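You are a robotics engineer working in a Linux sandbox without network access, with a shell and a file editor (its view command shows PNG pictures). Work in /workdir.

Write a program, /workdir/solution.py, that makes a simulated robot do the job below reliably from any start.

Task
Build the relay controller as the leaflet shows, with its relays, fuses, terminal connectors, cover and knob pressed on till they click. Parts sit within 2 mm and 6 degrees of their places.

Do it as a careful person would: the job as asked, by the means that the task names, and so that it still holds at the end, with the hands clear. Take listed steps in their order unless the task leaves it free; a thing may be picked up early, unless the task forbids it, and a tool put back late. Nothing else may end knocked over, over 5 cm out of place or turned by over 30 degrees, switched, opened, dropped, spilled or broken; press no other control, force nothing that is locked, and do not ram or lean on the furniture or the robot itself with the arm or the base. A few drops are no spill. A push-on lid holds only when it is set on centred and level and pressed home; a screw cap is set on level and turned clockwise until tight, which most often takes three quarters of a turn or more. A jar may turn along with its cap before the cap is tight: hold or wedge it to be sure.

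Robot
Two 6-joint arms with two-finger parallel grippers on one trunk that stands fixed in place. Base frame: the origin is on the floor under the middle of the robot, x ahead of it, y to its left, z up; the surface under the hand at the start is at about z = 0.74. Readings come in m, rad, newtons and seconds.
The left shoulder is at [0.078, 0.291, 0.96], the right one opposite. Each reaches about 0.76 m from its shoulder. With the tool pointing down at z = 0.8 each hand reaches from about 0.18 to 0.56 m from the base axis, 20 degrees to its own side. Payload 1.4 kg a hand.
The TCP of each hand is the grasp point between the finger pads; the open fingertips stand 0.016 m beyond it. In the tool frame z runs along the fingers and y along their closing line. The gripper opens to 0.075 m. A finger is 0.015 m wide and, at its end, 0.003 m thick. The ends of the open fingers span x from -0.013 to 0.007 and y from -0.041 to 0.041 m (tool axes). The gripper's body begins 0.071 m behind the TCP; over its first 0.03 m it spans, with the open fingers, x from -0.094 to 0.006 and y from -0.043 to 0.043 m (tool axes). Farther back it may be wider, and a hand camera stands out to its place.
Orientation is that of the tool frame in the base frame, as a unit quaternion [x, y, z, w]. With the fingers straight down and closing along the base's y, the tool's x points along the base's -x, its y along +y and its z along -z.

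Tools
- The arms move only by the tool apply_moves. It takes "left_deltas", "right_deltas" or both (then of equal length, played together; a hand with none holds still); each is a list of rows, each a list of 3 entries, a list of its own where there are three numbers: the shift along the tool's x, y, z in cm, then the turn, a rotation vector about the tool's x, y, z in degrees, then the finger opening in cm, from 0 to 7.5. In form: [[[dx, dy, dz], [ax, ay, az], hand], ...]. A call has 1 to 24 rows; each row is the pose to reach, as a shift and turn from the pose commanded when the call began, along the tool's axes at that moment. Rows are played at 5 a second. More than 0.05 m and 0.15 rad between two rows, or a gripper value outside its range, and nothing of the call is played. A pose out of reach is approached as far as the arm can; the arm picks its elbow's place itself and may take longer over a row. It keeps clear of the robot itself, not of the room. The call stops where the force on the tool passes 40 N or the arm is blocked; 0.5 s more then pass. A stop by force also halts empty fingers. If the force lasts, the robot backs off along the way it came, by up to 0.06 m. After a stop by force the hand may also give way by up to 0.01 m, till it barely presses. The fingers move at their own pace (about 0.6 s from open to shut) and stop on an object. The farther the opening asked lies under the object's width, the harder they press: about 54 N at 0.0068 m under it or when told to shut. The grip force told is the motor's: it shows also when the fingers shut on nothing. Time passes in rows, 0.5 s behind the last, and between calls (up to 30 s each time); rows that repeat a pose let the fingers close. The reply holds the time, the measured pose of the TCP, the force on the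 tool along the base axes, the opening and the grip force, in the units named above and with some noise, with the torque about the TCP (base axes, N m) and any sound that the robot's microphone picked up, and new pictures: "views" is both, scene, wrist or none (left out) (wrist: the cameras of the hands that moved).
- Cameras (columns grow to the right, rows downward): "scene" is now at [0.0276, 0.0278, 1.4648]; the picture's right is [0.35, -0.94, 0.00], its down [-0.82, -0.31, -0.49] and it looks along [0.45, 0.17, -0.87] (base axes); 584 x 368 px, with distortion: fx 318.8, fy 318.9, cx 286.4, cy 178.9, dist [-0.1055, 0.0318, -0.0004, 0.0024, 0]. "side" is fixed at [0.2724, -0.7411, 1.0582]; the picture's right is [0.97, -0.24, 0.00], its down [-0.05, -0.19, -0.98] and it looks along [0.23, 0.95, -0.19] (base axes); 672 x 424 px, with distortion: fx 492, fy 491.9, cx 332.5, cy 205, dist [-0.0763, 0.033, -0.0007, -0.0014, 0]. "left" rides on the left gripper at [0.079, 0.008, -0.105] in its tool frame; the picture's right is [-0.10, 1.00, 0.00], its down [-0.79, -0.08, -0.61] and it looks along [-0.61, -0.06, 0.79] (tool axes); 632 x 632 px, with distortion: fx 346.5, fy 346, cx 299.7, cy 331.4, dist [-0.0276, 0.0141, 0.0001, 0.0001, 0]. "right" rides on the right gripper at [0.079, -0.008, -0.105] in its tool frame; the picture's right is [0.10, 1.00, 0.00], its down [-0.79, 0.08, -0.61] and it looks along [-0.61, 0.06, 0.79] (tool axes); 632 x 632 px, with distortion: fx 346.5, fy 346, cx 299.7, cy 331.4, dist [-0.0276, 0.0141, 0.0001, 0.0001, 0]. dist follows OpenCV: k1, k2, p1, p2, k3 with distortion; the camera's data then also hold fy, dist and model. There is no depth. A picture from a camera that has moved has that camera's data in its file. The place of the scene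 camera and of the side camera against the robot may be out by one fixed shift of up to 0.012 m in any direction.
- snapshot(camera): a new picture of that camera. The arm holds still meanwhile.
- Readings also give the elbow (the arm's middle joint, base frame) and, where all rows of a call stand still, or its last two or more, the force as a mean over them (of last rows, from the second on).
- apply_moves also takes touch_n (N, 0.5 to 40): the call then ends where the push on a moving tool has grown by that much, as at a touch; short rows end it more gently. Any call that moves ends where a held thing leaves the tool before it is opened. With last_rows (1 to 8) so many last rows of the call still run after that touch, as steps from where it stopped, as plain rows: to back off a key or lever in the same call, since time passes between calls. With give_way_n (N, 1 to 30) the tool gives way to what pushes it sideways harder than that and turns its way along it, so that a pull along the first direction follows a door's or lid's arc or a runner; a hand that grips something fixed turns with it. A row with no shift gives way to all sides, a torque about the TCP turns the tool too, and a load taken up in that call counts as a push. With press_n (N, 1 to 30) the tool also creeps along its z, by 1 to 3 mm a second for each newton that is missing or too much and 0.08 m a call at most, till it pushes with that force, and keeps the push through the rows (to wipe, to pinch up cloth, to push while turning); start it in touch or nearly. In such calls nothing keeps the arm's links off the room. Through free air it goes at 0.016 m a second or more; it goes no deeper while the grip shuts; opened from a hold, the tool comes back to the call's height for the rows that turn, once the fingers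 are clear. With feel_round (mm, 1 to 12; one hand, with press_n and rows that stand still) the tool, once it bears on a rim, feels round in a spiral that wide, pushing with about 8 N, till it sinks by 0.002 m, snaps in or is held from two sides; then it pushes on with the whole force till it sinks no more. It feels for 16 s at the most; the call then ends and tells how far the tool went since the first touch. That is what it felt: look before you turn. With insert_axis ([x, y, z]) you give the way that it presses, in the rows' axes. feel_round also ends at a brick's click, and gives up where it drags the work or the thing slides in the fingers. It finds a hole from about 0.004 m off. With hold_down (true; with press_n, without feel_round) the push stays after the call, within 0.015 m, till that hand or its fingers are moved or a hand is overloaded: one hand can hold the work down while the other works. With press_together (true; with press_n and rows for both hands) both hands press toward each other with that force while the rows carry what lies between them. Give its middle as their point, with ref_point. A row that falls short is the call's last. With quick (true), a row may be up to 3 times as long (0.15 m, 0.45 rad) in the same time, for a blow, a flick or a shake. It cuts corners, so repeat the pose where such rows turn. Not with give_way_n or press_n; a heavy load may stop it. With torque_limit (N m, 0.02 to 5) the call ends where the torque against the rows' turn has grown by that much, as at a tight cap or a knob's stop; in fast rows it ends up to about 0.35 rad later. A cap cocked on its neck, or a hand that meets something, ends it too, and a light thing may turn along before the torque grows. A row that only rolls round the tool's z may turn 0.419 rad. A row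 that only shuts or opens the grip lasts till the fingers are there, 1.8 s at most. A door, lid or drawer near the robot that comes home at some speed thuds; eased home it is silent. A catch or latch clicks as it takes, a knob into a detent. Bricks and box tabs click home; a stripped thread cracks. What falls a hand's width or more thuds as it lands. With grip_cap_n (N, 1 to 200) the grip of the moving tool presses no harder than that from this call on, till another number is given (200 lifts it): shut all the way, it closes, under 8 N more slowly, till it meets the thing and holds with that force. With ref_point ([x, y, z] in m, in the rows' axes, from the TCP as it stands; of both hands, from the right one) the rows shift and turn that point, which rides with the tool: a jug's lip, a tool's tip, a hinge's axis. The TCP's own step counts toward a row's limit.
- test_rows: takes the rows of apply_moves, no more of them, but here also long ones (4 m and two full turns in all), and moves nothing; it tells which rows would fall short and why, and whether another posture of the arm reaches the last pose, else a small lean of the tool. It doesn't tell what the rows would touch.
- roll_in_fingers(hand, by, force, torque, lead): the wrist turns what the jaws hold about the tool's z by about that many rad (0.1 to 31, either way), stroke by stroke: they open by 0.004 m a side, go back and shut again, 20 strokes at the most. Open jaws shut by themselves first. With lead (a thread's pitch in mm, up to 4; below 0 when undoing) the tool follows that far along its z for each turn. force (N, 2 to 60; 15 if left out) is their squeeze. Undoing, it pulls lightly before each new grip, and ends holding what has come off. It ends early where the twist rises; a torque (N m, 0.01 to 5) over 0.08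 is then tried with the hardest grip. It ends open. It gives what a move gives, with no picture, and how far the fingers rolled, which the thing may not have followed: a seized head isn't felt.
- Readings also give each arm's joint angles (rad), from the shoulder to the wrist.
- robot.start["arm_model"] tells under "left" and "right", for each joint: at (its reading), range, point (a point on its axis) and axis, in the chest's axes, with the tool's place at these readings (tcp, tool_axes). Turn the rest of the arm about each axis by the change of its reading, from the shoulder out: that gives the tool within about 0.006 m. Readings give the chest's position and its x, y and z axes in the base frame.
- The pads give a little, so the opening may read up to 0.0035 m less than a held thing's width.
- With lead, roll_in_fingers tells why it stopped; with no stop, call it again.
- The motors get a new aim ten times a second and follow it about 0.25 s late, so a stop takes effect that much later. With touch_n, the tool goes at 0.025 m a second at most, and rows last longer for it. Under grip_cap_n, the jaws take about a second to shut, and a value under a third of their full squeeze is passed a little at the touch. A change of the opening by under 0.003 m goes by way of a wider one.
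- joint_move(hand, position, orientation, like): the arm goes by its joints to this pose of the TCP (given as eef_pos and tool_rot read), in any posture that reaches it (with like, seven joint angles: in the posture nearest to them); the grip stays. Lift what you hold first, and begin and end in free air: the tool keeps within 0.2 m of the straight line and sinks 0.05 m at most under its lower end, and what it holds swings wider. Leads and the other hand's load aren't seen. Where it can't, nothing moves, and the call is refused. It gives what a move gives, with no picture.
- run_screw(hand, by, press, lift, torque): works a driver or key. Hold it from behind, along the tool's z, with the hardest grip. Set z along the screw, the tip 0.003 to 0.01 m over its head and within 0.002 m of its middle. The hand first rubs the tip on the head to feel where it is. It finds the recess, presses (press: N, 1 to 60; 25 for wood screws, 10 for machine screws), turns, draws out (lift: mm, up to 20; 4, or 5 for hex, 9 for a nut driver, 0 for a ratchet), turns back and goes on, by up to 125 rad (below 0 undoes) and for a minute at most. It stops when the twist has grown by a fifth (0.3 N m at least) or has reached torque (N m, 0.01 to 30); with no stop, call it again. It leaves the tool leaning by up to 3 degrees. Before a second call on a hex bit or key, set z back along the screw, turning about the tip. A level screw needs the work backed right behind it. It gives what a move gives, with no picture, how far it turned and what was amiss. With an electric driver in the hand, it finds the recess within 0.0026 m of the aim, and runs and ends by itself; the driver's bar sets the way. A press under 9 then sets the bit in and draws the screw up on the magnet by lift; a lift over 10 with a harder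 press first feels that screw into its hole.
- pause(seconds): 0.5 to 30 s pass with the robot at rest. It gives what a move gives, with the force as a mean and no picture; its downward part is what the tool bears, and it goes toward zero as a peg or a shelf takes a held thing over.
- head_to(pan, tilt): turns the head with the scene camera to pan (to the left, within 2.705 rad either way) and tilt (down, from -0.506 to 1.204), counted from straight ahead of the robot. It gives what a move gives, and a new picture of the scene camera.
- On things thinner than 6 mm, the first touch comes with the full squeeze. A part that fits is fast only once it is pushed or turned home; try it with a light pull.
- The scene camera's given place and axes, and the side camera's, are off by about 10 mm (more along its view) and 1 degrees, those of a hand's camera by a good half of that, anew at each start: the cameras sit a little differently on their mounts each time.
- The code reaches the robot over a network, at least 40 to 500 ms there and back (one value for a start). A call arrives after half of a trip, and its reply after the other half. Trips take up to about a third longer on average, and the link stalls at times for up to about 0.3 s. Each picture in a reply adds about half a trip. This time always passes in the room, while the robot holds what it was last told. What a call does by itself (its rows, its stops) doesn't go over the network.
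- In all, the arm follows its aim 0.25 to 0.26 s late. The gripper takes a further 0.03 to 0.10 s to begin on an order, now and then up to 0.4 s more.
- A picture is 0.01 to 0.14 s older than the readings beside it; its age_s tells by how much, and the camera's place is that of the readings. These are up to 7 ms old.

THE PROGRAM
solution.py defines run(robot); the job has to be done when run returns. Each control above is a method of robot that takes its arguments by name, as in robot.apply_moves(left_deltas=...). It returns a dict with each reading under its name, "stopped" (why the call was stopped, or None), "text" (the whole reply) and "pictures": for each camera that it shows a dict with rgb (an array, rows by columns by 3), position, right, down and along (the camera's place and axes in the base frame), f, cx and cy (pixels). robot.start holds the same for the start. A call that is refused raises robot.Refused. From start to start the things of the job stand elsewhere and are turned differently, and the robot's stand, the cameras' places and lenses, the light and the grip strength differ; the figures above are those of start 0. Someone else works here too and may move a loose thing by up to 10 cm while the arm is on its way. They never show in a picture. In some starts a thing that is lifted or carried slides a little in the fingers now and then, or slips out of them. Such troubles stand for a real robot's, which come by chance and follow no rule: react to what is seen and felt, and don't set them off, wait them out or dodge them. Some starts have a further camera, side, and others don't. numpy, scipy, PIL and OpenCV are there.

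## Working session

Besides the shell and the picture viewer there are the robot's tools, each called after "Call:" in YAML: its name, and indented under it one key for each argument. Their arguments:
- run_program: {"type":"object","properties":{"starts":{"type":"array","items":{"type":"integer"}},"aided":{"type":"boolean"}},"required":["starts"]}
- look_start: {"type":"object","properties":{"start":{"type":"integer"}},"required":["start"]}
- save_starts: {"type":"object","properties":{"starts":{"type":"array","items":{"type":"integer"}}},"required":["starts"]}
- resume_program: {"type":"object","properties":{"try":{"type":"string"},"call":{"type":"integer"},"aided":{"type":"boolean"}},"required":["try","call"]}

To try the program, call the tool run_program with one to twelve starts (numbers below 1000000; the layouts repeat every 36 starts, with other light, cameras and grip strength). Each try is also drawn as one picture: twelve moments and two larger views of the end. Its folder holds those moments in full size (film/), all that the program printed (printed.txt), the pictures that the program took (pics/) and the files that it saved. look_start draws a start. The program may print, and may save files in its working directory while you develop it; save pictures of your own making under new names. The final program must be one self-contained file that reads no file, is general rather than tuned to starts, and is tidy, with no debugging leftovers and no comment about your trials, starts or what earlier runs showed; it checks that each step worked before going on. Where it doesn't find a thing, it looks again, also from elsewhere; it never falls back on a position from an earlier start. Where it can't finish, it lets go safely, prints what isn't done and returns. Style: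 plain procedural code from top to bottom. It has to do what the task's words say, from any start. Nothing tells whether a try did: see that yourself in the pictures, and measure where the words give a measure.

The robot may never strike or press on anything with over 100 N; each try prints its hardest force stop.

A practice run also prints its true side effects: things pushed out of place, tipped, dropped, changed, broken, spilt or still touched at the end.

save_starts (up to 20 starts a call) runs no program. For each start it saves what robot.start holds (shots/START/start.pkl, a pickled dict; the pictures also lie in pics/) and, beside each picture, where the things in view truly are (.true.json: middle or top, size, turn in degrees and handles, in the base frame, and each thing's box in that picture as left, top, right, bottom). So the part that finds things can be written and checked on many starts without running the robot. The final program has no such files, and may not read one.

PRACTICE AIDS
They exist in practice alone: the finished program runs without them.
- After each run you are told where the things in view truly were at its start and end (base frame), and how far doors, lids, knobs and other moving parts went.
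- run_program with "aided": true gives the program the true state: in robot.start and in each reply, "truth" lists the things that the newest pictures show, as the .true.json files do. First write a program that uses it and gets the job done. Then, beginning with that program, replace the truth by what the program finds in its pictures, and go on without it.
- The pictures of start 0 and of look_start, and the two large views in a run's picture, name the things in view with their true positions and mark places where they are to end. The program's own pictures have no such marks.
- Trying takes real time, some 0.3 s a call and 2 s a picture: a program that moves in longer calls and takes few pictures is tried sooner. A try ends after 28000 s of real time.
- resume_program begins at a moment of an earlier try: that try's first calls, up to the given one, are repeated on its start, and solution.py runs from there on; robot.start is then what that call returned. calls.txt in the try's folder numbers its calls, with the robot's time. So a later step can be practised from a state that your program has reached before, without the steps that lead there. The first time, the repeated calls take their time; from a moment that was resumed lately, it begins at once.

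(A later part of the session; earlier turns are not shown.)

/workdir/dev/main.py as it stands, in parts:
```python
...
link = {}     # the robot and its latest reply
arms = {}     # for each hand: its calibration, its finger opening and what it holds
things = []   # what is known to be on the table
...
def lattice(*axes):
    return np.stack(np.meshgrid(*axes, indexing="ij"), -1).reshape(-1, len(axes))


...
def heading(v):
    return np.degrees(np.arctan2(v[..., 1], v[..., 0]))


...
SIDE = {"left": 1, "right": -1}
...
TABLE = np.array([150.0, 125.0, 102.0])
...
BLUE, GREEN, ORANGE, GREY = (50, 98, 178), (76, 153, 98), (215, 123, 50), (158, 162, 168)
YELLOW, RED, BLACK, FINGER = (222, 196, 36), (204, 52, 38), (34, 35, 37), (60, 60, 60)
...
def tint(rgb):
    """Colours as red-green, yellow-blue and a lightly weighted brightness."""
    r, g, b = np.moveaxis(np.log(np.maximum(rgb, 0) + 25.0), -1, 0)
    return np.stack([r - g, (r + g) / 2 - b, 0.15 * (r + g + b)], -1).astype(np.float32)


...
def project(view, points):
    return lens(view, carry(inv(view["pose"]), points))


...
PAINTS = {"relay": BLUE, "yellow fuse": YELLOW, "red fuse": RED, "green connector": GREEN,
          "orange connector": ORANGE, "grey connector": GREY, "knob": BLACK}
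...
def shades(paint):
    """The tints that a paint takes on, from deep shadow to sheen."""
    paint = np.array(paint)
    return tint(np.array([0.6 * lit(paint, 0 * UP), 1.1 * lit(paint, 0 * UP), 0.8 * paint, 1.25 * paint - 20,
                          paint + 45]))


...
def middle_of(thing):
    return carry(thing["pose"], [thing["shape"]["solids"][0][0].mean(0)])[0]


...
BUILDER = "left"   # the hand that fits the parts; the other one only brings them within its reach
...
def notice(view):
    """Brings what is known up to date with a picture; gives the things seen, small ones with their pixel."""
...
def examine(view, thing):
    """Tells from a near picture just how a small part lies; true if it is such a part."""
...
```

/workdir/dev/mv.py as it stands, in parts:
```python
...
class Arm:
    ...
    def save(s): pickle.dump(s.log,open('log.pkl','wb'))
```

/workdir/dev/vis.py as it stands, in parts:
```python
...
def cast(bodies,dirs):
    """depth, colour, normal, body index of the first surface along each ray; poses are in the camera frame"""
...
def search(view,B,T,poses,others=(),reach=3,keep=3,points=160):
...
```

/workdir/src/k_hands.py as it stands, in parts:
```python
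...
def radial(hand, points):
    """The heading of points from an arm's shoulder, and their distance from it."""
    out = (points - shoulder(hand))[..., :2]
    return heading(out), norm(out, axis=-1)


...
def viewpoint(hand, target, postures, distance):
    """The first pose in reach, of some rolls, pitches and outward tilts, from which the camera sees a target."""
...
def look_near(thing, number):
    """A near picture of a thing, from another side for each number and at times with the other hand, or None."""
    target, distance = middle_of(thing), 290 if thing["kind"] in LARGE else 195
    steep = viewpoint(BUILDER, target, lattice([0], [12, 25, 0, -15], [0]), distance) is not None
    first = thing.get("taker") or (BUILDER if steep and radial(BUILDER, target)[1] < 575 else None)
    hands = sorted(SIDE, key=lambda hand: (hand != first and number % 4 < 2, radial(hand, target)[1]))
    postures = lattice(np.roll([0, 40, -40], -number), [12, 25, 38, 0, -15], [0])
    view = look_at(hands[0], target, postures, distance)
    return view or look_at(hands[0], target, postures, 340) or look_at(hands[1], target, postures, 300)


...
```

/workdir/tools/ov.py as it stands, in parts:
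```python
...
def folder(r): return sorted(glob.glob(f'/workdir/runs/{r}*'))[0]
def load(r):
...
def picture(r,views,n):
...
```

View /workdir/v.png

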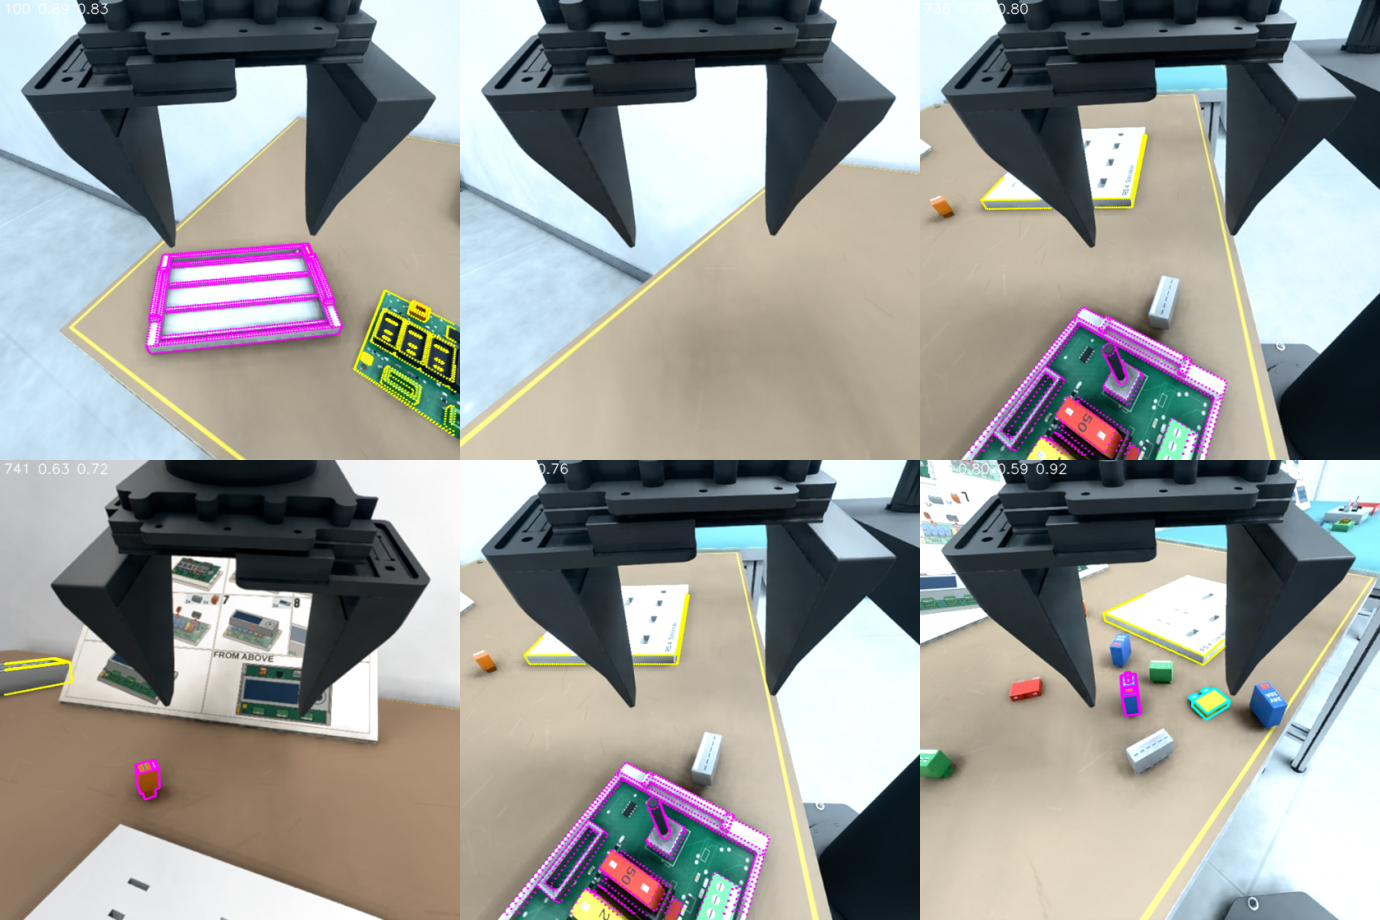

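```bash
cd /workdir && sed -n 1,110p src/c_vision.py
```

```text
# ---------------------------------------------------------------- pictures

def tint(rgb):
    """Colours as red-green, yellow-blue and a lightly weighted brightness."""
    r, g, b = np.moveaxis(np.log(np.maximum(rgb, 0) + 25.0), -1, 0)
    return np.stack([r - g, (r + g) / 2 - b, 0.15 * (r + g + b)], -1).astype(np.float32)


def lit(paint, normal):
    """A paint's colour on a face: upright faces are darker and lack the sheen of those that look up."""
    upward = np.maximum(np.asarray(normal)[..., 2:], -0.2)
    return np.maximum(np.array(paint) - 22 * (1 - upward), 5) * (0.56 + 0.44 * upward)


def likeness(tints, expected, width):
    return np.exp(-0.5 * (((tints - expected) / width) ** 2).sum(-1))


def table_likeness(tints):
    return likeness(tints, tint(TABLE), np.float32([0.06, 0.09, 0.4]))


def balanced(rgb):
    """The picture with its colours scaled so that the table has its usual brown; burnt-out parts stay white."""
    rgb = rgb.astype(np.float32)
    pixels = rgb[::4, ::4].reshape(-1, 3) + 1
    warm, yellow = np.log(pixels[:, 0] / pixels[:, 1]), np.log(pixels[:, 1] / pixels[:, 2])
    brown = (warm > 0.08) & (warm < 0.36) & (yellow > 0.02) & (yellow < 0.42) & (pixels[:, 0] > 40)
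    image = rgb * (TABLE / np.median(pixels[brown], 0)).astype(np.float32) if brown.sum() > 200 else rgb
    burnt = np.clip((rgb.min(-1, keepdims=True) - 215) / 25, 0, 1)
    return image + burnt * (image.max(-1, keepdims=True) - image)


def camera_pose(picture):
    axes = np.array([picture["right"], picture["down"], picture["along"]]).T
    return frame(Rotation.from_matrix(axes).as_matrix(), np.array(picture["position"]) * 1000)


def view_of(picture, pose):
    image = balanced(picture["rgb"])
    tints = tint(image)
    return dict(image=image, tint=tints, labels=sort_colours(tints), pose=pose, size=np.array(image.shape[1::-1]),
                focal=np.array([picture["f"], picture["fy"]]), centre=np.array([picture["cx"], picture["cy"]]),
                dist=picture["dist"])


def lens(view, points):
    """The pixels of points given in the camera's frame."""
    depth = np.maximum(points[..., 2], 1e-3)
    x, y = np.clip(points[..., 0] / depth, -2, 2), np.clip(points[..., 1] / depth, -2, 2)
    k1, k2, p1, p2, k3 = view["dist"]
    r = x * x + y * y
    gain = 1 + r * (k1 + r * (k2 + r * k3))
    bent = np.stack([x * gain + 2 * p1 * x * y + p2 * (r + 2 * x * x),
                     y * gain + 2 * p2 * x * y + p1 * (r + 2 * y * y)], -1)
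    return bent * view["focal"] + view["centre"]


def project(view, points):
    return lens(view, carry(inv(view["pose"]), points))


def rays(view, pixels):
    """The directions through pixels, in the camera's frame and one unit deep."""
    directions = np.zeros(np.shape(pixels)[:-1] + (3,)) + UP
    for _ in range(6):
        directions[..., :2] += (pixels - lens(view, directions)) / view["focal"]
    return directions


def ground(view, pixels, z):
    """Where the rays through pixels come down to a height."""
    eye, directions = view["pose"][:3, 3], rays(view, pixels) @ view["pose"][:3, :3].T
    return eye + directions * (z - eye[2]) / np.minimum(directions[..., 2:], -1e-3)


def within(view, pixels, border=0):
    return ((pixels >= border) & (pixels <= view["size"] - 1 - border)).all(-1)


def sample(image, pixels):
    count, shape = int(np.prod(pixels.shape[:-1])), pixels.shape[:-1] + image.shape[2:]
    flat = np.zeros((count + 1024 - count % 1024, 2), np.float32)
    flat[:count] = pixels.reshape(-1, 2)
    values = cv2.remap(image, flat.reshape(-1, 1024, 2), None, cv2.INTER_LINEAR, borderMode=cv2.BORDER_REPLICATE)
    return values.reshape((-1,) + image.shape[2:])[:count].reshape(shape)


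def render(eye, bodies, directions):
    """Depth, paint, normal and index of the first of the (shape, pose) bodies that each ray meets."""
    count = len(directions)
    depth, owner = np.full(count, 1e6), np.full(count, -1)
    colour, normal = np.tile(TABLE, (count, 1)), np.tile(UP, (count, 1))
    for index, (shape, pose) in enumerate(bodies):
        T = inv(eye) @ pose
        for (corners, paint, _), planes in zip(shape["solids"], shape["faces"]):
            corners = carry(T, corners)
            if corners[:, 2].max() < 1:
                continue
            near = np.arange(count)
            if corners[:, 2].min() > 1:
                flat = corners[:, :2] / corners[:, 2:]
                low, high = flat.min(0), flat.max(0)
                near = np.nonzero((directions[:, 0] > low[0]) & (directions[:, 0] < high[0])
                                  & (directions[:, 1] > low[1]) & (directions[:, 1] < high[1]))[0]
            if not len(near):
                continue
            normals = planes[:, :3] @ T[:3, :3].T
            facing = directions[near] @ normals.T
```

```bash
cd /workdir && cat > /tmp/t.py <<'EOF'
import sys;sys.path[:0]=['/workdir/dev','/workdir/tools']
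from ov import *
r='056_start324';views,fits=load(r)
cols=np.array([BLUE,YELLOW,RED,GREEN,ORANGE,(255,255,255),(0,0,0),(120,90,60)],np.uint8)
rows=[]
for n in (153,736,715):
    v=picture(r,views,n)
    ims=[v['rgb'],np.clip(v['image'],0,255).astype(np.uint8),cols[v['labels']]]
    rows.append(np.hstack([cv2.resize(i[::-1,::-1,::-1].copy(),(420,420),interpolation=cv2.INTER_AREA) for i in ims]))
    p=project(v,np.array([[349,33,760.],[349,90,740],[300,-10,740]])).astype(int)
    print(n,[(v['rgb'][y,x].tolist(),v['image'][y,x].round().tolist(),v['tint'][y,x].round(2).tolist(),int(v['labels'][y,x])) for x,y in p if 0<x<632 and 0<y<632])
cv2.imwrite('/workdir/v.png',np.vstack(rows))
print(shades(GREY).round(2),shades(BLUE).round(2),tint(TABLE))
EOF
python /tmp/t.py
```

```text
153 [([206, 230, 241], [206.0, 230.0, 241.0], [-0.10000000149011612, -0.09000000357627869, 2.490000009536743], 5), ([222, 210, 189], [222.0, 210.0, 189.0], [0.05000000074505806, 0.11999999731779099, 2.450000047683716], 5), ([214, 203, 185], [214.0, 203.0, 185.0], [0.05000000074505806, 0.10999999940395355, 2.440000057220459], 5)]
736 [([199, 227, 247], [199.0, 227.0, 247.0], [-0.11999999731779099, -0.14000000059604645, 2.4800000190734863], 5), ([80, 164, 148], [80.0, 164.0, 148.0], [-0.5899999737739563, -0.20999999344348907, 2.259999990463257], 3), ([197, 189, 173], [197.0, 189.0, 173.0], [0.03999999910593033, 0.10000000149011612, 2.4100000858306885], 5)]
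715 []
[[-0.02 -0.04  1.93]
 [-0.02 -0.04  2.12]
 [-0.02 -0.04  2.27]
 [-0.02 -0.05  2.4 ]
 [-0.02 -0.03  2.45]] [[-0.38 -0.62  1.77]
 [-0.53 -0.79  1.92]
 [-0.46 -0.71  2.09]
 [-0.64 -0.9   2.17]
 [-0.34 -0.56  2.31]] [0.15415068 0.24352355 2.2529414 ]
```

View /workdir/v.png

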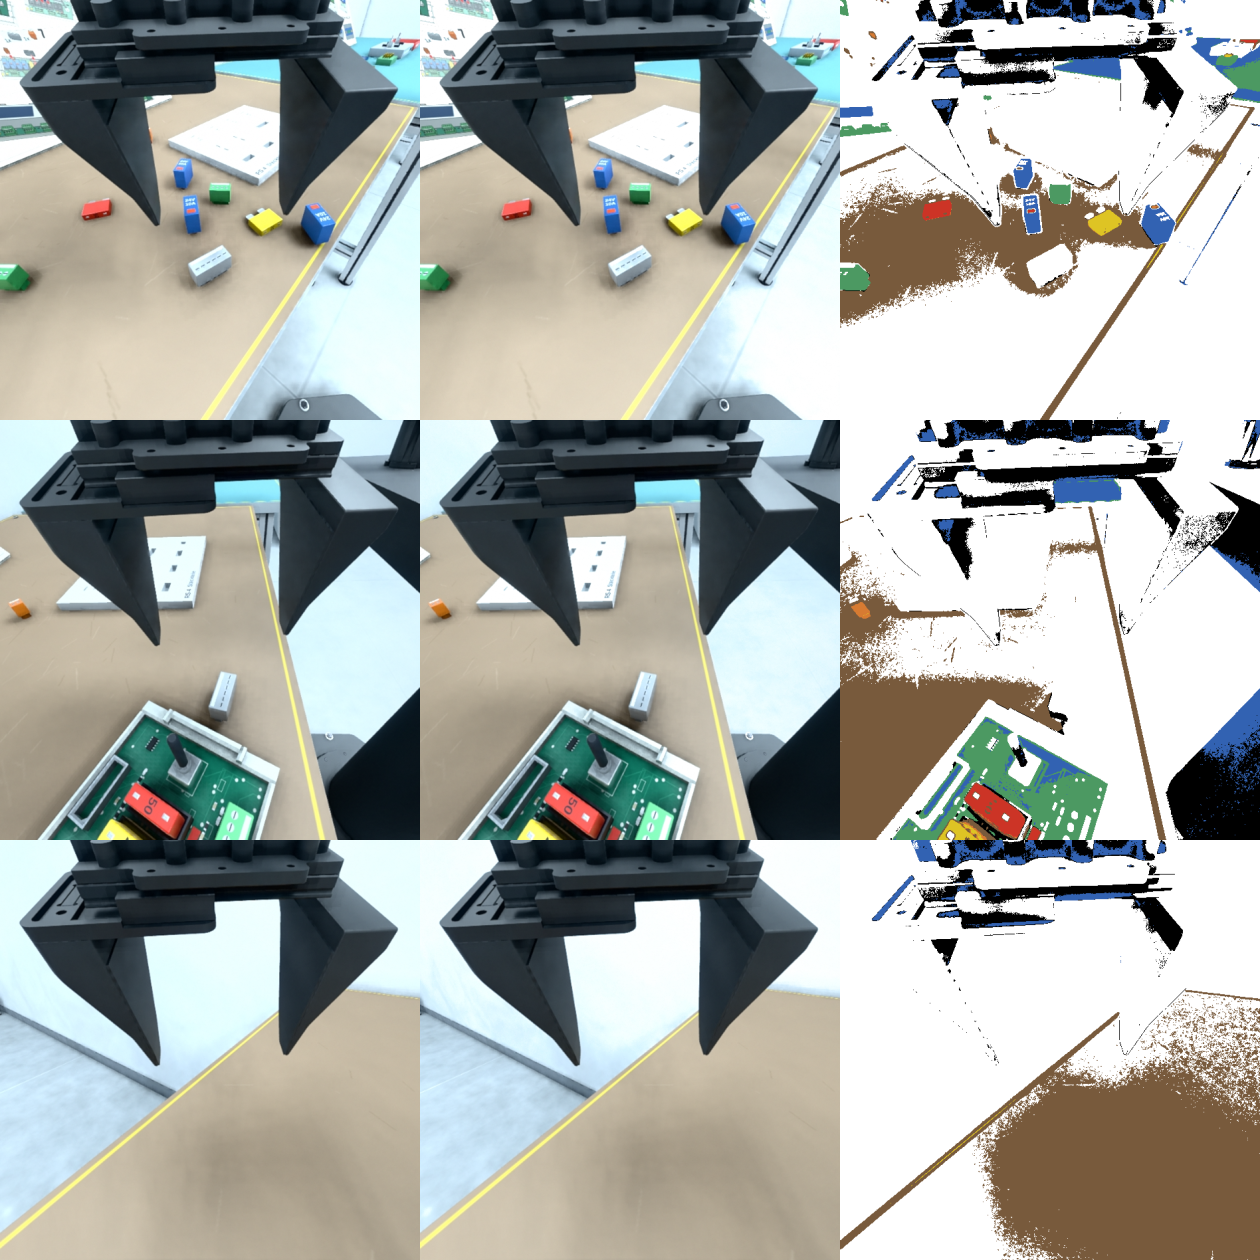

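```bash
cd /workdir && ls shots | wc -l; ls runs | wc -l; cat > tools/cast.py <<'EOF'
import sys,glob,json,pickle;sys.path[:0]=['/workdir/dev','/workdir/tools']
from main import *
import os
cv2.setNumThreads(1)
out=[];seen=set()
for d in sorted(glob.glob('/workdir/runs/0[3-9]*'),reverse=True)+sorted(glob.glob('/workdir/shots/*')):
    s=d.split('start')[-1].split('/')[-1]
    if s in seen: continue
    fs=sorted(glob.glob(d+'/pics/*.png'))
    if 'runs' in d and len(fs)<30: continue
    seen.add(s)
    for cam in ('left','right','scene'):
        c=[f for f in fs if f.endswith(cam+'.png')]
        for f in c[::max(1,len(c)//10)][:11]:
            j=json.load(open(f[:-3]+'json'));rgb=cv2.imread(f)[:,:,::-1]
            out.append((s,cam,f,j,rgb[::4,::4].copy()))
pickle.dump(out,open('/tmp/cast.pkl','wb'));print(len(seen),len(out),out[0][3].keys())
EOF
timeout 500 python tools/cast.py
```

```text
36
187
171 3601 dict_keys(['position', 'right', 'down', 'along', 'f', 'cx', 'cy', 'fy', 'dist', 'model', 'age_s'])
```

```bash
cd /workdir && cat > /tmp/t.py <<'EOF'
import sys,pickle;sys.path[:0]=['/workdir/dev','/workdir/tools']
from main import *
D=pickle.load(open('/tmp/cast.pkl','rb'))
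np.set_printoptions(precision=3,suppress=True,linewidth=200)
R=[]
for s,cam,f,j,im in D:
    p=im.astype(np.float32)+1;w=np.log(p[...,0]/p[...,1]);y=np.log(p[...,1]/p[...,2])
    brown=(w>.08)&(w<.36)&(y>.02)&(y<.42)&(p[...,0]>40)
    old=np.median(p[brown],0) if brown.sum()>200 else np.full(3,np.nan)
    if cam=='scene': g=np.full(3,np.nan)
    else: g=np.median(p[135:,55:100].reshape(-1,3),0)
    R.append((int(s),['left','right','scene'].index(cam),brown.mean(),*old,*g))
R=np.array(R);np.save('/tmp/R.npy',R)
ch=lambda c:np.c_[np.log(c[:,0]/c[:,1]),np.log(c[:,1]/c[:,2]),c[:,1]]
for k in range(3):
    r=R[R[:,1]==k];print('cam',k,len(r),'nan',np.isnan(r[:,3]).sum())
    print(' table',np.nanpercentile(ch(r[:,3:6]),[0,1,10,50,90,99,100],axis=0).T)
    if k<2:
        print(' grip',np.nanpercentile(ch(r[:,6:9]),[0,1,10,50,90,99,100],axis=0).T)
        print(' diff',np.nanpercentile((ch(r[:,3:6])-ch(r[:,6:9]))[:,:2],[0,1,10,50,90,99,100],axis=0).T)
r=R[(R[:,0]==324)&(R[:,1]==0)];print(np.c_[r[:,2],ch(r[:,3:6]),ch(r[:,6:9])])
EOF
python /tmp/t.py 2>&1 | grep -v Warn
```

```text
cam 0 1517 nan 11
 table [[  0.08    0.084   0.121   0.16    0.197   0.237   0.246]
 [  0.054   0.1     0.144   0.185   0.242   0.28    0.314]
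 [ 78.     92.    111.    130.    154.    171.95  189.   ]]
 grip [[ -0.452  -0.357  -0.206  -0.071   0.045   0.205   0.357]
 [ -0.368  -0.265  -0.174  -0.047   0.121   0.446   1.153]
 [  9.     14.     21.     32.     46.     68.84  228.   ]]
 diff [[-0.164 -0.016  0.136  0.229  0.337  0.488  0.571]
 [-0.856 -0.224  0.107  0.231  0.327  0.403  0.487]]
cam 1 1500 nan 28
 table [[  0.08    0.086   0.117   0.16    0.201   0.266   0.311]
 [  0.027   0.105   0.142   0.199   0.261   0.31    0.331]
 [ 48.     71.42   94.1   115.    138.    157.    191.   ]]
 grip [[-0.887 -0.629 -0.379 -0.134  0.029  0.205  0.405]
 [-0.463 -0.368 -0.238 -0.087  0.143  0.405  0.847]
 [ 6.     9.    15.    24.    38.    58.01  76.   ]]
 diff [[-0.238  0.02   0.164  0.29   0.511  0.764  1.03 ]
 [-0.548 -0.156  0.112  0.276  0.408  0.529  0.605]]
cam 2 584 nan 0
 table [[  0.096   0.105   0.126   0.167   0.21    0.231   0.235]
 [  0.061   0.116   0.16    0.212   0.278   0.319   0.336]
 [ 78.     84.83   98.    112.    129.    139.17  144.   ]]
[[ 0.       nan    nan    nan -0.31  -0.182 45.   ]
 [ 0.002    nan    nan    nan -0.246 -0.136 55.   ]
 [ 0.002    nan    nan    nan -0.268 -0.163 51.   ]
 [ 0.001    nan    nan    nan -0.324 -0.157 47.   ]
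 [ 0.008    nan    nan    nan -0.227 -0.112 59.   ]
 [ 0.005    nan    nan    nan -0.233 -0.124 53.   ]
 [ 0.004    nan    nan    nan -0.228 -0.116 49.   ]
 [ 0.002    nan    nan    nan -0.194 -0.111 68.   ]
 [ 0.007    nan    nan    nan -0.213 -0.104 73.   ]
 [ 0.005    nan    nan    nan -0.241 -0.118 56.   ]
 [ 0.       nan    nan    nan -0.381 -0.158 41.   ]]
```

```bash
cd /workdir && cat > /tmp/t.py <<'EOF'
import sys,pickle;sys.path[:0]=['/workdir/dev','/workdir/tools']
from main import *
D=pickle.load(open('/tmp/cast.pkl','rb'))
np.set_printoptions(precision=3,suppress=True,linewidth=200)
def old(im):
    p=im.reshape(-1,3).astype(np.float32)+1;w=np.log(p[...,0]/p[...,1]);y=np.log(p[...,1]/p[...,2])
    b=(w>.08)&(w<.36)&(y>.02)&(y<.42)&(p[...,0]>40)
    return (np.median(p[b],0) if b.sum()>200 else np.full(3,np.nan)),b
def new(im):
    p=im.reshape(-1,3).astype(np.float32)+1
    hues=np.log(p[:,:2]/p[:,1:]);lit_=p[:,0]>40
    for least in (0.08,0.03):
        b=lit_&((hues>(least,0.02))&(hues<(0.36,0.42))).all(1)
        if b.mean()>0.02: break
    if b.sum()<=200: return np.full(3,np.nan),b
    for _ in range(3):
        b=lit_&(np.abs(hues-np.median(hues[b],0))<(0.06,0.1)).all(1)
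    return np.median(p[b],0),b
ch=lambda c:np.c_[np.log(c[:,0]/c[:,1]),np.log(c[:,1]/c[:,2]),np.log(c[:,1])]
O=[old(d[4]) for d in D];N=[new(d[4]) for d in D]
o=ch(np.array([x[0] for x in O]));n=ch(np.array([x[0] for x in N]))
print('nan',np.isnan(o[:,0]).sum(),np.isnan(n[:,0]).sum())
print(np.nanpercentile(n-o,[0,.3,1,10,50,90,99,99.7,100],axis=0).T)
bad=np.nan_to_num(np.abs(n-o)@(1,1,.3),nan=1)*~(np.isnan(o[:,0])&np.isnan(n[:,0]))
idx=np.argsort(-bad)[:60];seen={};ims=[]
for i in idx:
    k=D[i][:2]
    if k in seen: continue
    seen[k]=1;im=D[i][4];sh=im.shape[:2]
    tiles=[im]+[np.where(x[i][1].reshape(sh)[...,None],np.uint8([255,0,255]),im) for x in (O,N)]
    t=np.hstack([cv2.resize(x,(130,130)) for x in tiles])[:,:,::-1].copy();cv2.putText(t,f'{k[0]} {k[1]} {bad[i]:.2f}',(2,12),0,.45,(0,255,255),1);ims.append(t)
ims=ims[:24]
while len(ims)%4: ims.append(ims[0]*0)
cv2.imwrite('/workdir/v.png',np.vstack([np.hstack(ims[i:i+4]) for i in range(0,len(ims),4)]))
EOF
python /tmp/t.py 2>&1 | grep -v Warn
```

```text
nan 39 11
[[-0.075 -0.052 -0.015 -0.008  0.     0.007  0.009  0.012  0.041]
 [-0.126 -0.076 -0.02  -0.01   0.     0.007  0.011  0.012  0.037]
 [-0.127 -0.011 -0.008  0.     0.     0.01   0.114  0.534  1.216]]
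```

View /workdir/v.png

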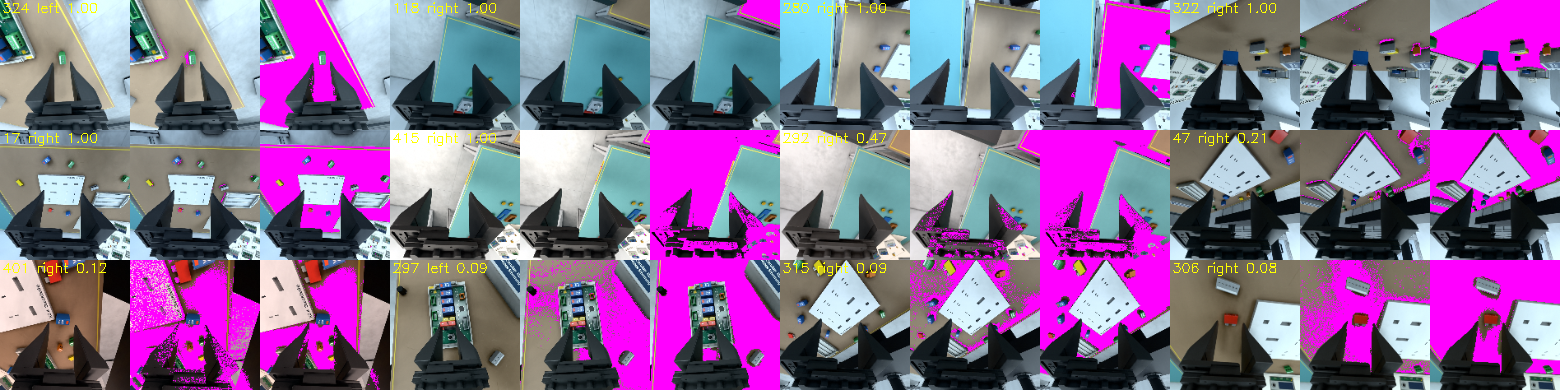

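```bash
cd /workdir && cat > /tmp/t2.py <<'EOF'
exec(open('/tmp/t.py').read().split('O=[old')[0])
def new2(im,q=85,lo=0.02):
    p=im.reshape(-1,3).astype(np.float32)+1
    hues=np.log(p[:,:2]/p[:,1:]);lit_=p[:,0]>50
    b=lit_&((hues>(lo,0.02))&(hues<(0.36,0.42))).all(1)
    for share in (q,50,50,50,50):
        if b.sum()<=200: return np.full(3,np.nan),b
        b=lit_&(np.abs(hues-np.percentile(hues[b],share,0))<(0.05,0.08)).all(1)
    return np.median(p[b],0),b
keys=[d[:2] for d in D];uk={k:[i for i,x in enumerate(keys) if x==k] for k in set(keys)}
down=np.array([d[3]['along'][2]<-.3 and not(d[1]!='scene' and d[3]['position'][0]<.2 and abs(d[3]['position'][1])>.43) for d in D])
res={}
for name,f in dict(old=old,new=new,new2=new2,new3=lambda im:new2(im,93)).items():
    r=[f(d[4]) for d in D];c=ch(np.array([x[0] for x in r]));dev=np.zeros(len(D))
    for k,ii in uk.items(): dev[ii]=np.abs(c[ii,:2]-np.nanmedian(c[ii,:2],0)).sum(1)
    dev=np.nan_to_num(dev,nan=1)*down;res[name]=(r,dev,c)
    print(name,(dev==1).sum(),[(dev>t).sum() for t in (.05,.08,.12,.2)])
r,dev,c=res['new2'];print(np.nanpercentile((c-res['old'][2])[down],[0,.3,1,10,50,90,99,99.7,100],axis=0).T)
ims=[]
for i in np.argsort(-np.maximum(dev,res['new'][1]))[:24]:
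    im=D[i][4];sh=im.shape[:2]
    tiles=[im]+[np.where(res[x][0][i][1].reshape(sh)[...,None],np.uint8([255,0,255]),im) for x in ('new','new2')]
    t=np.hstack([cv2.resize(x,(130,130)) for x in tiles])[:,:,::-1].copy();cv2.putText(t,f'{keys[i][0]} {keys[i][1]} {res["new"][1][i]:.2f} {dev[i]:.2f}',(2,12),0,.45,(0,255,255),1);ims.append(t)
cv2.imwrite('/workdir/v.png',np.vstack([np.hstack(ims[i:i+4]) for i in range(0,len(ims),4)]))
EOF
python /tmp/t2.py 2>&1 | grep -v -E "Warn|return"
```

```text
  for k,ii in uk.items(): dev[ii]=np.abs(c[ii,:2]-np.nanmedian(c[ii,:2],0)).sum(1)
old 23 [np.int64(39), np.int64(23), np.int64(23), np.int64(23)]
new 0 [np.int64(17), np.int64(0), np.int64(0), np.int64(0)]
new2 0 [np.int64(18), np.int64(2), np.int64(1), np.int64(1)]
new3 0 [np.int64(19), np.int64(3), np.int64(2), np.int64(1)]
[[-0.073 -0.047 -0.016 -0.008  0.     0.007  0.009  0.01   0.055]
 [-0.126 -0.083 -0.02  -0.01   0.     0.008  0.011  0.015  0.15 ]
 [-0.4   -0.01  -0.006  0.     0.     0.014  0.106  0.522  0.838]]
```

View /workdir/v.png

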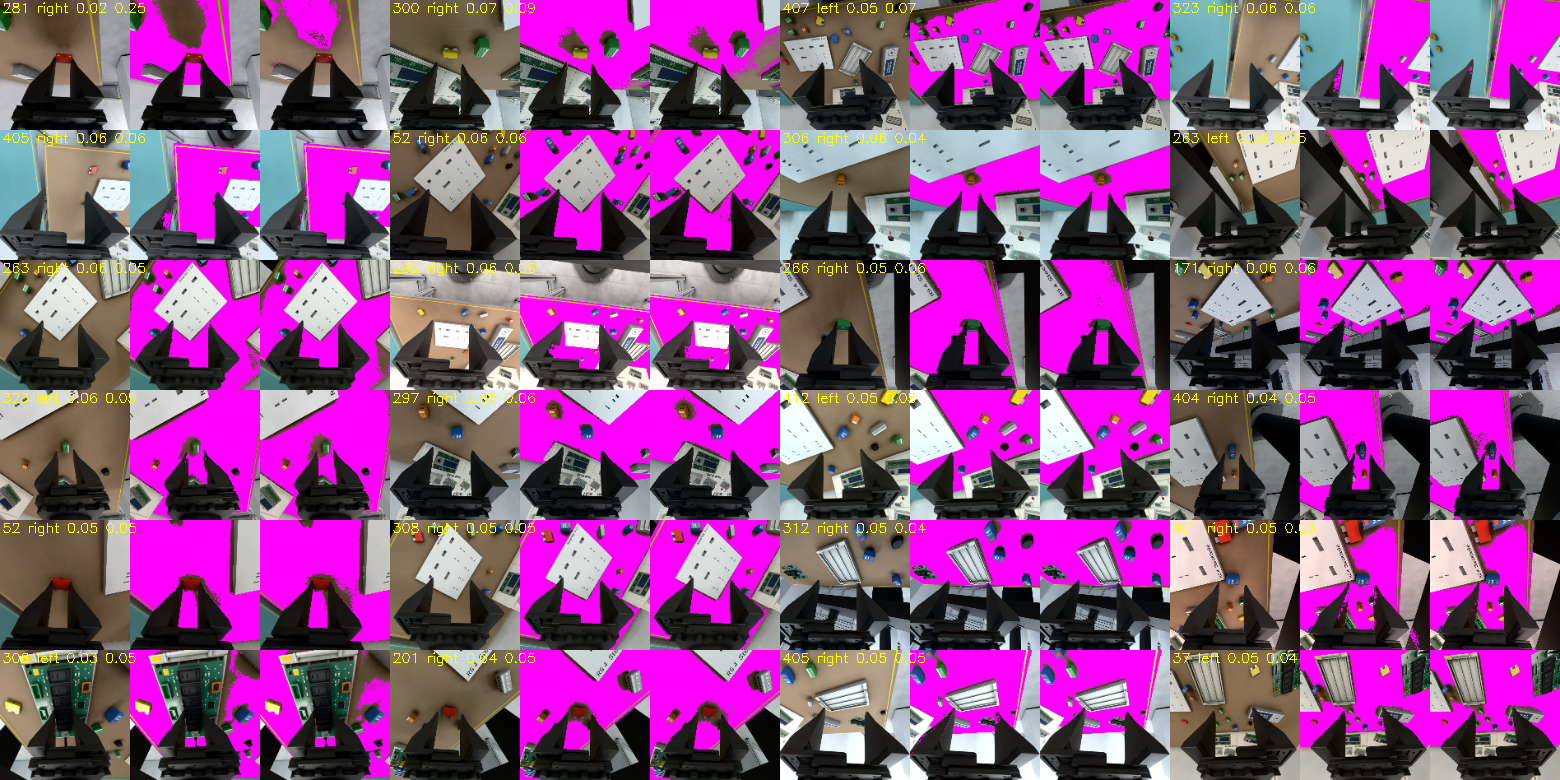

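```bash
cd /workdir && python - <<'EOF'
p='src/c_vision.py'
s=open(p).read()
old=s[s.index('def balanced(rgb):'):s.index('    burnt = np.clip(')]
new='''def table_colour(rgb):
    """The table's colour in a picture, whatever the camera's cast; its usual brown if too little of it shows."""
    pixels = rgb[::4, ::4].reshape(-1, 3) + 1
    pixels = pixels[pixels[:, 0] > 40]
    hues = np.log(pixels[:, :2] / pixels[:, 1:])
    plain, pale = (((hues > (least, 0.02)) & (hues < (0.36, 0.42))).all(1) for least in (0.08, 0.02))
    brown = plain if plain.sum() > 500 else pale
    for _ in range(3):
        if brown.sum() > 200:
            brown = (np.abs(hues - np.median(hues[brown], 0)) < (0.06, 0.1)).all(1)
    return np.median(pixels[brown], 0) if brown.sum() > 200 else TABLE


def balanced(rgb):
    """The picture with its colours scaled so that the table has its usual brown; burnt-out parts stay white."""
    rgb = rgb.astype(np.float32)
    image = rgb * (TABLE / table_colour(rgb)).astype(np.float32)
'''
s=s.replace(old,new);open(p,'w').write(s)
p='src/k_hands.py'
s=open(p).read()
old=s[s.index('    steep = viewpoint(BUILDER'):s.index('    postures = lattice(np.roll([0, 40, -40]')]
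new='''    steep = lattice([0], [12, 25, 0, -15], [0])
    able = [hand for hand in SIDE if viewpoint(hand, target, steep, distance) is not None]
    first = thing.get("taker") or (BUILDER if BUILDER in able and radial(BUILDER, target)[1] < 575 else None)
    hands = sorted(SIDE, key=lambda hand: (hand != first, radial(hand, target)[1]))
    if number % 4 > 1 and hands[1] in able:
        hands.reverse()
'''
s=s.replace(old,new);open(p,'w').write(s)
EOF
./build.sh; cat > /tmp/t.py <<'EOF'
import sys;sys.path[:0]=['/workdir/dev','/workdir/tools']
from ov import *
r='056_start324';views,fits=load(r)
a,t,l,*_=pickle.load(open(folder(r)+'/state712.pkl','rb'));arms.update(a);link.update(l)
cols=np.array([BLUE,YELLOW,RED,GREEN,ORANGE,(255,255,255),(0,0,0),(120,90,60)],np.uint8)
rows=[]
for n in (153,736,715,747):
    v=picture(r,views,n);things[:]=[x for x in t if x['kind'] not in PAINTS and (n>200 or x['kind']!='housing')]
    ims=[np.clip(v['image'],0,255).astype(np.uint8),cols[v['labels']]]
    rows.append(np.vstack([cv2.resize(i[::-1,::-1,::-1].copy(),(360,360),interpolation=cv2.INTER_AREA) for i in ims]))
    notice(v)
    for x in things:
        if x['kind'] in PAINTS: print(n,x['kind'],middle_of(x).round(),x['kind']=='grey connector' and (examine(v,x),middle_of(x).round(),heading(x['pose'][:2,0]),x['pose'][2,2]))
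cv2.imwrite('/workdir/v.png',np.hstack(rows))
EOF
python /tmp/t.py
```

```text
153 grey connector [354.  30. 757.] (np.True_, array([351.,  33., 756.]), np.float64(75.43082433714032), np.float64(1.0))
153 relay [300. -72. 756.] False
153 relay [476. -49. 756.] False
153 green connector [414. -51. 752.] False
153 relay [412.  -3. 756.] False
153 red fuse [501.  62. 754.] False
153 green connector [471. 147. 752.] False
153 yellow fuse [351. -38. 754.] False
736 grey connector [350.  26. 757.] (np.True_, array([349.,  33., 756.]), np.float64(75.55447843055535), np.float64(1.0))
736 orange connector [617. -93. 752.] False
747 grey connector [350.  26. 757.] (np.True_, array([350.,  33., 756.]), np.float64(75.80506391760491), np.float64(1.0))
747 orange connector [616. -92. 752.] False
```

View /workdir/v.png

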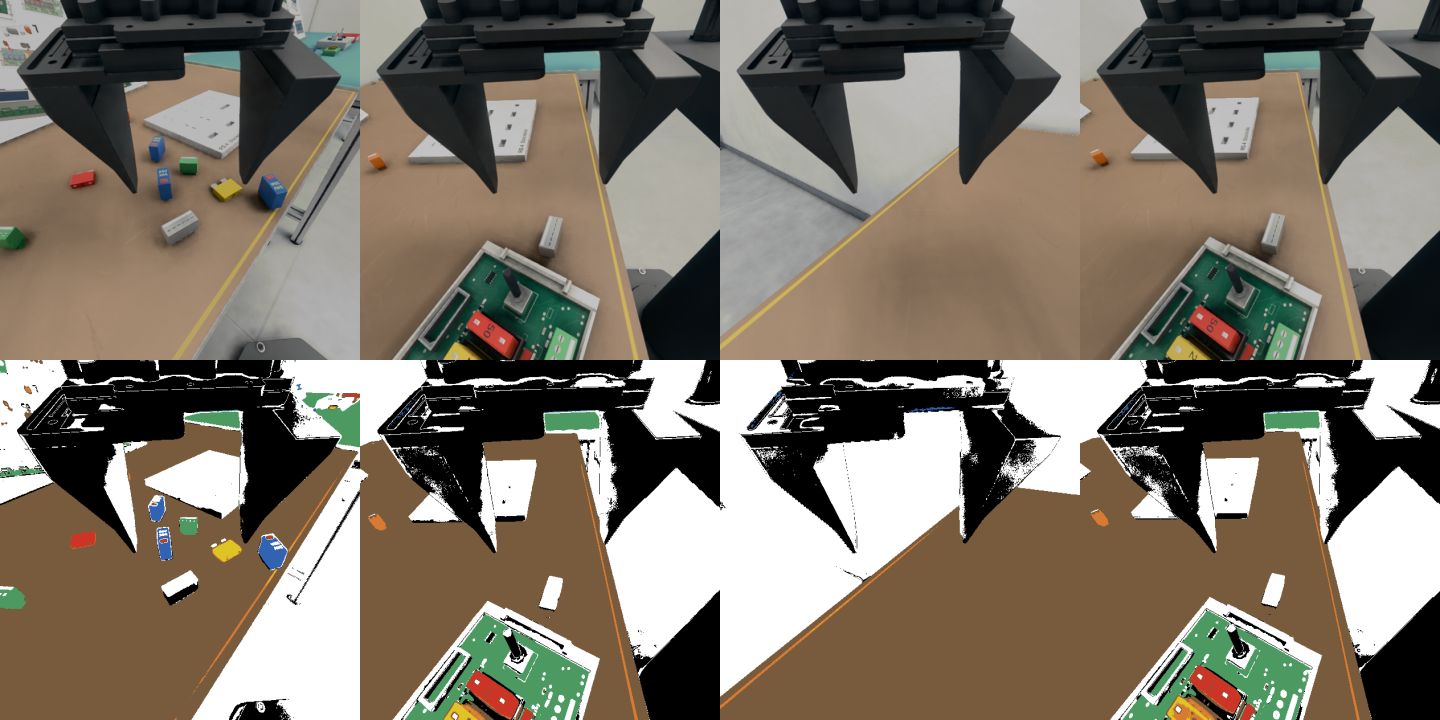

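```bash
cd /workdir && cat > tools/scan.py <<'EOF'
import sys,glob,re
for d in sorted(glob.glob(f'/workdir/runs/{sys.argv[1]}_*')):
    L=open(d+'/log.txt').read().splitlines();st=[];ev=[];cur='setup'
    for l in L:
        m=re.match(r'\s*(\d+)\s+[\d.]+ ( *)(.*)',l)
        if not m: continue
        n,ind,t=m.groups();dep=len(ind)//2
        if t.startswith('mount'): cur=t[6:].strip()
        w=t.split()[0] if t.split() else ''
        if w=='=':
            f=st.pop() if st else '?'
            if t.split()[1]=='False' and f in('take','inspect','set_down','engage','insert','approach','make_sure','work_loose','press'): ev.append(f'{n}:{f}({cur[:3]})')
        elif w in('retrieve','lift_off','work_loose','touch_tray','make_sure','get_ready','approach','press','hover','place_housing','mount','locate','inspect','take','set_down','insert','engage','push_home','clear_away','withdraw'):
            st.append(w)
            if w in('retrieve','push_home','work_loose'): ev.append(f'{n}:{w.upper()}')
        elif w=='lost': ev.append(f'{n}:LOST({cur[:3]})')
        elif w=='!!' and not re.search('snap|click',t): ev.append(f'{n}:'+t[3:50])
        elif w=='plan' and '-> None' in t: ev.append(f'{n}:noplan')
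    print(d[-3:],sum('snap' in l or 'click' in l for l in L),' '.join(ev))
EOF
python tools/scan.py 056 | cut -c1-600
```

```text
317 13 367:WORK_LOOSE 459:PUSH_HOME 534:PUSH_HOME 669:inspect(gre) 673:noplan 676:inspect(gre) 678:inspect(gre) 680:inspect(gre) 682:inspect(gre) 684:inspect(gre) 686:inspect(gre) 715:noplan 717:inspect(gre) 719:inspect(gre) 721:inspect(gre) 723:inspect(gre) 725:inspect(gre) 727:noplan 805:inspect(ora)
323 13 397:PUSH_HOME 472:PUSH_HOME 623:inspect(gre)
324 9 77:{'stopped': 'stopped in row 24 (left hand): the 77:LOST(set) 77:set_down(set) 102:inspect(set) 104:inspect(set) 106:inspect(set) 108:inspect(set) 110:inspect(set) 126:inspect(set) 153:inspect(set) 380:press(rel) 409:set_down(rel) 537:PUSH_HOME 606:PUSH_HOME 715:inspect(gre) 717:inspect(gre) 719:inspect(gre) 721:inspect(gre) 724:inspect(gre) 727:inspect(gre) 730:inspect(gre) 736:inspect(gre) 741:inspect(gre) 747:inspect(gre)
325 13 325:inspect(yel) 383:PUSH_HOME 601:inspect(gre)
326 13 322:inspect(yel) 381:PUSH_HOME
327 13 172:PUSH_HOME 363:PUSH_HOME 411:PUSH_HOME
328 13 386:PUSH_HOME 556:take(gre) 559:inspect(gre)
329 13 462:PUSH_HOME 709:PUSH_HOME 723:PUSH_HOME 735:make_sure(ora) 735:insert(ora) 735:RETRIEVE 740:inspect(ora)
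330 13 99:engage(boa) 351:inspect(yel) 409:PUSH_HOME 481:PUSH_HOME 648:take(gre) 651:inspect(gre)
331 13 605:take(gre) 608:inspect(gre)
332 13 358:PUSH_HOME 431:PUSH_HOME 660:take(cov) 662:inspect(cov)
333 13 51:take(set) 407:PUSH_HOME 460:PUSH_HOME 700:engage(ora) 734:engage(ora) 743:insert(ora)
```

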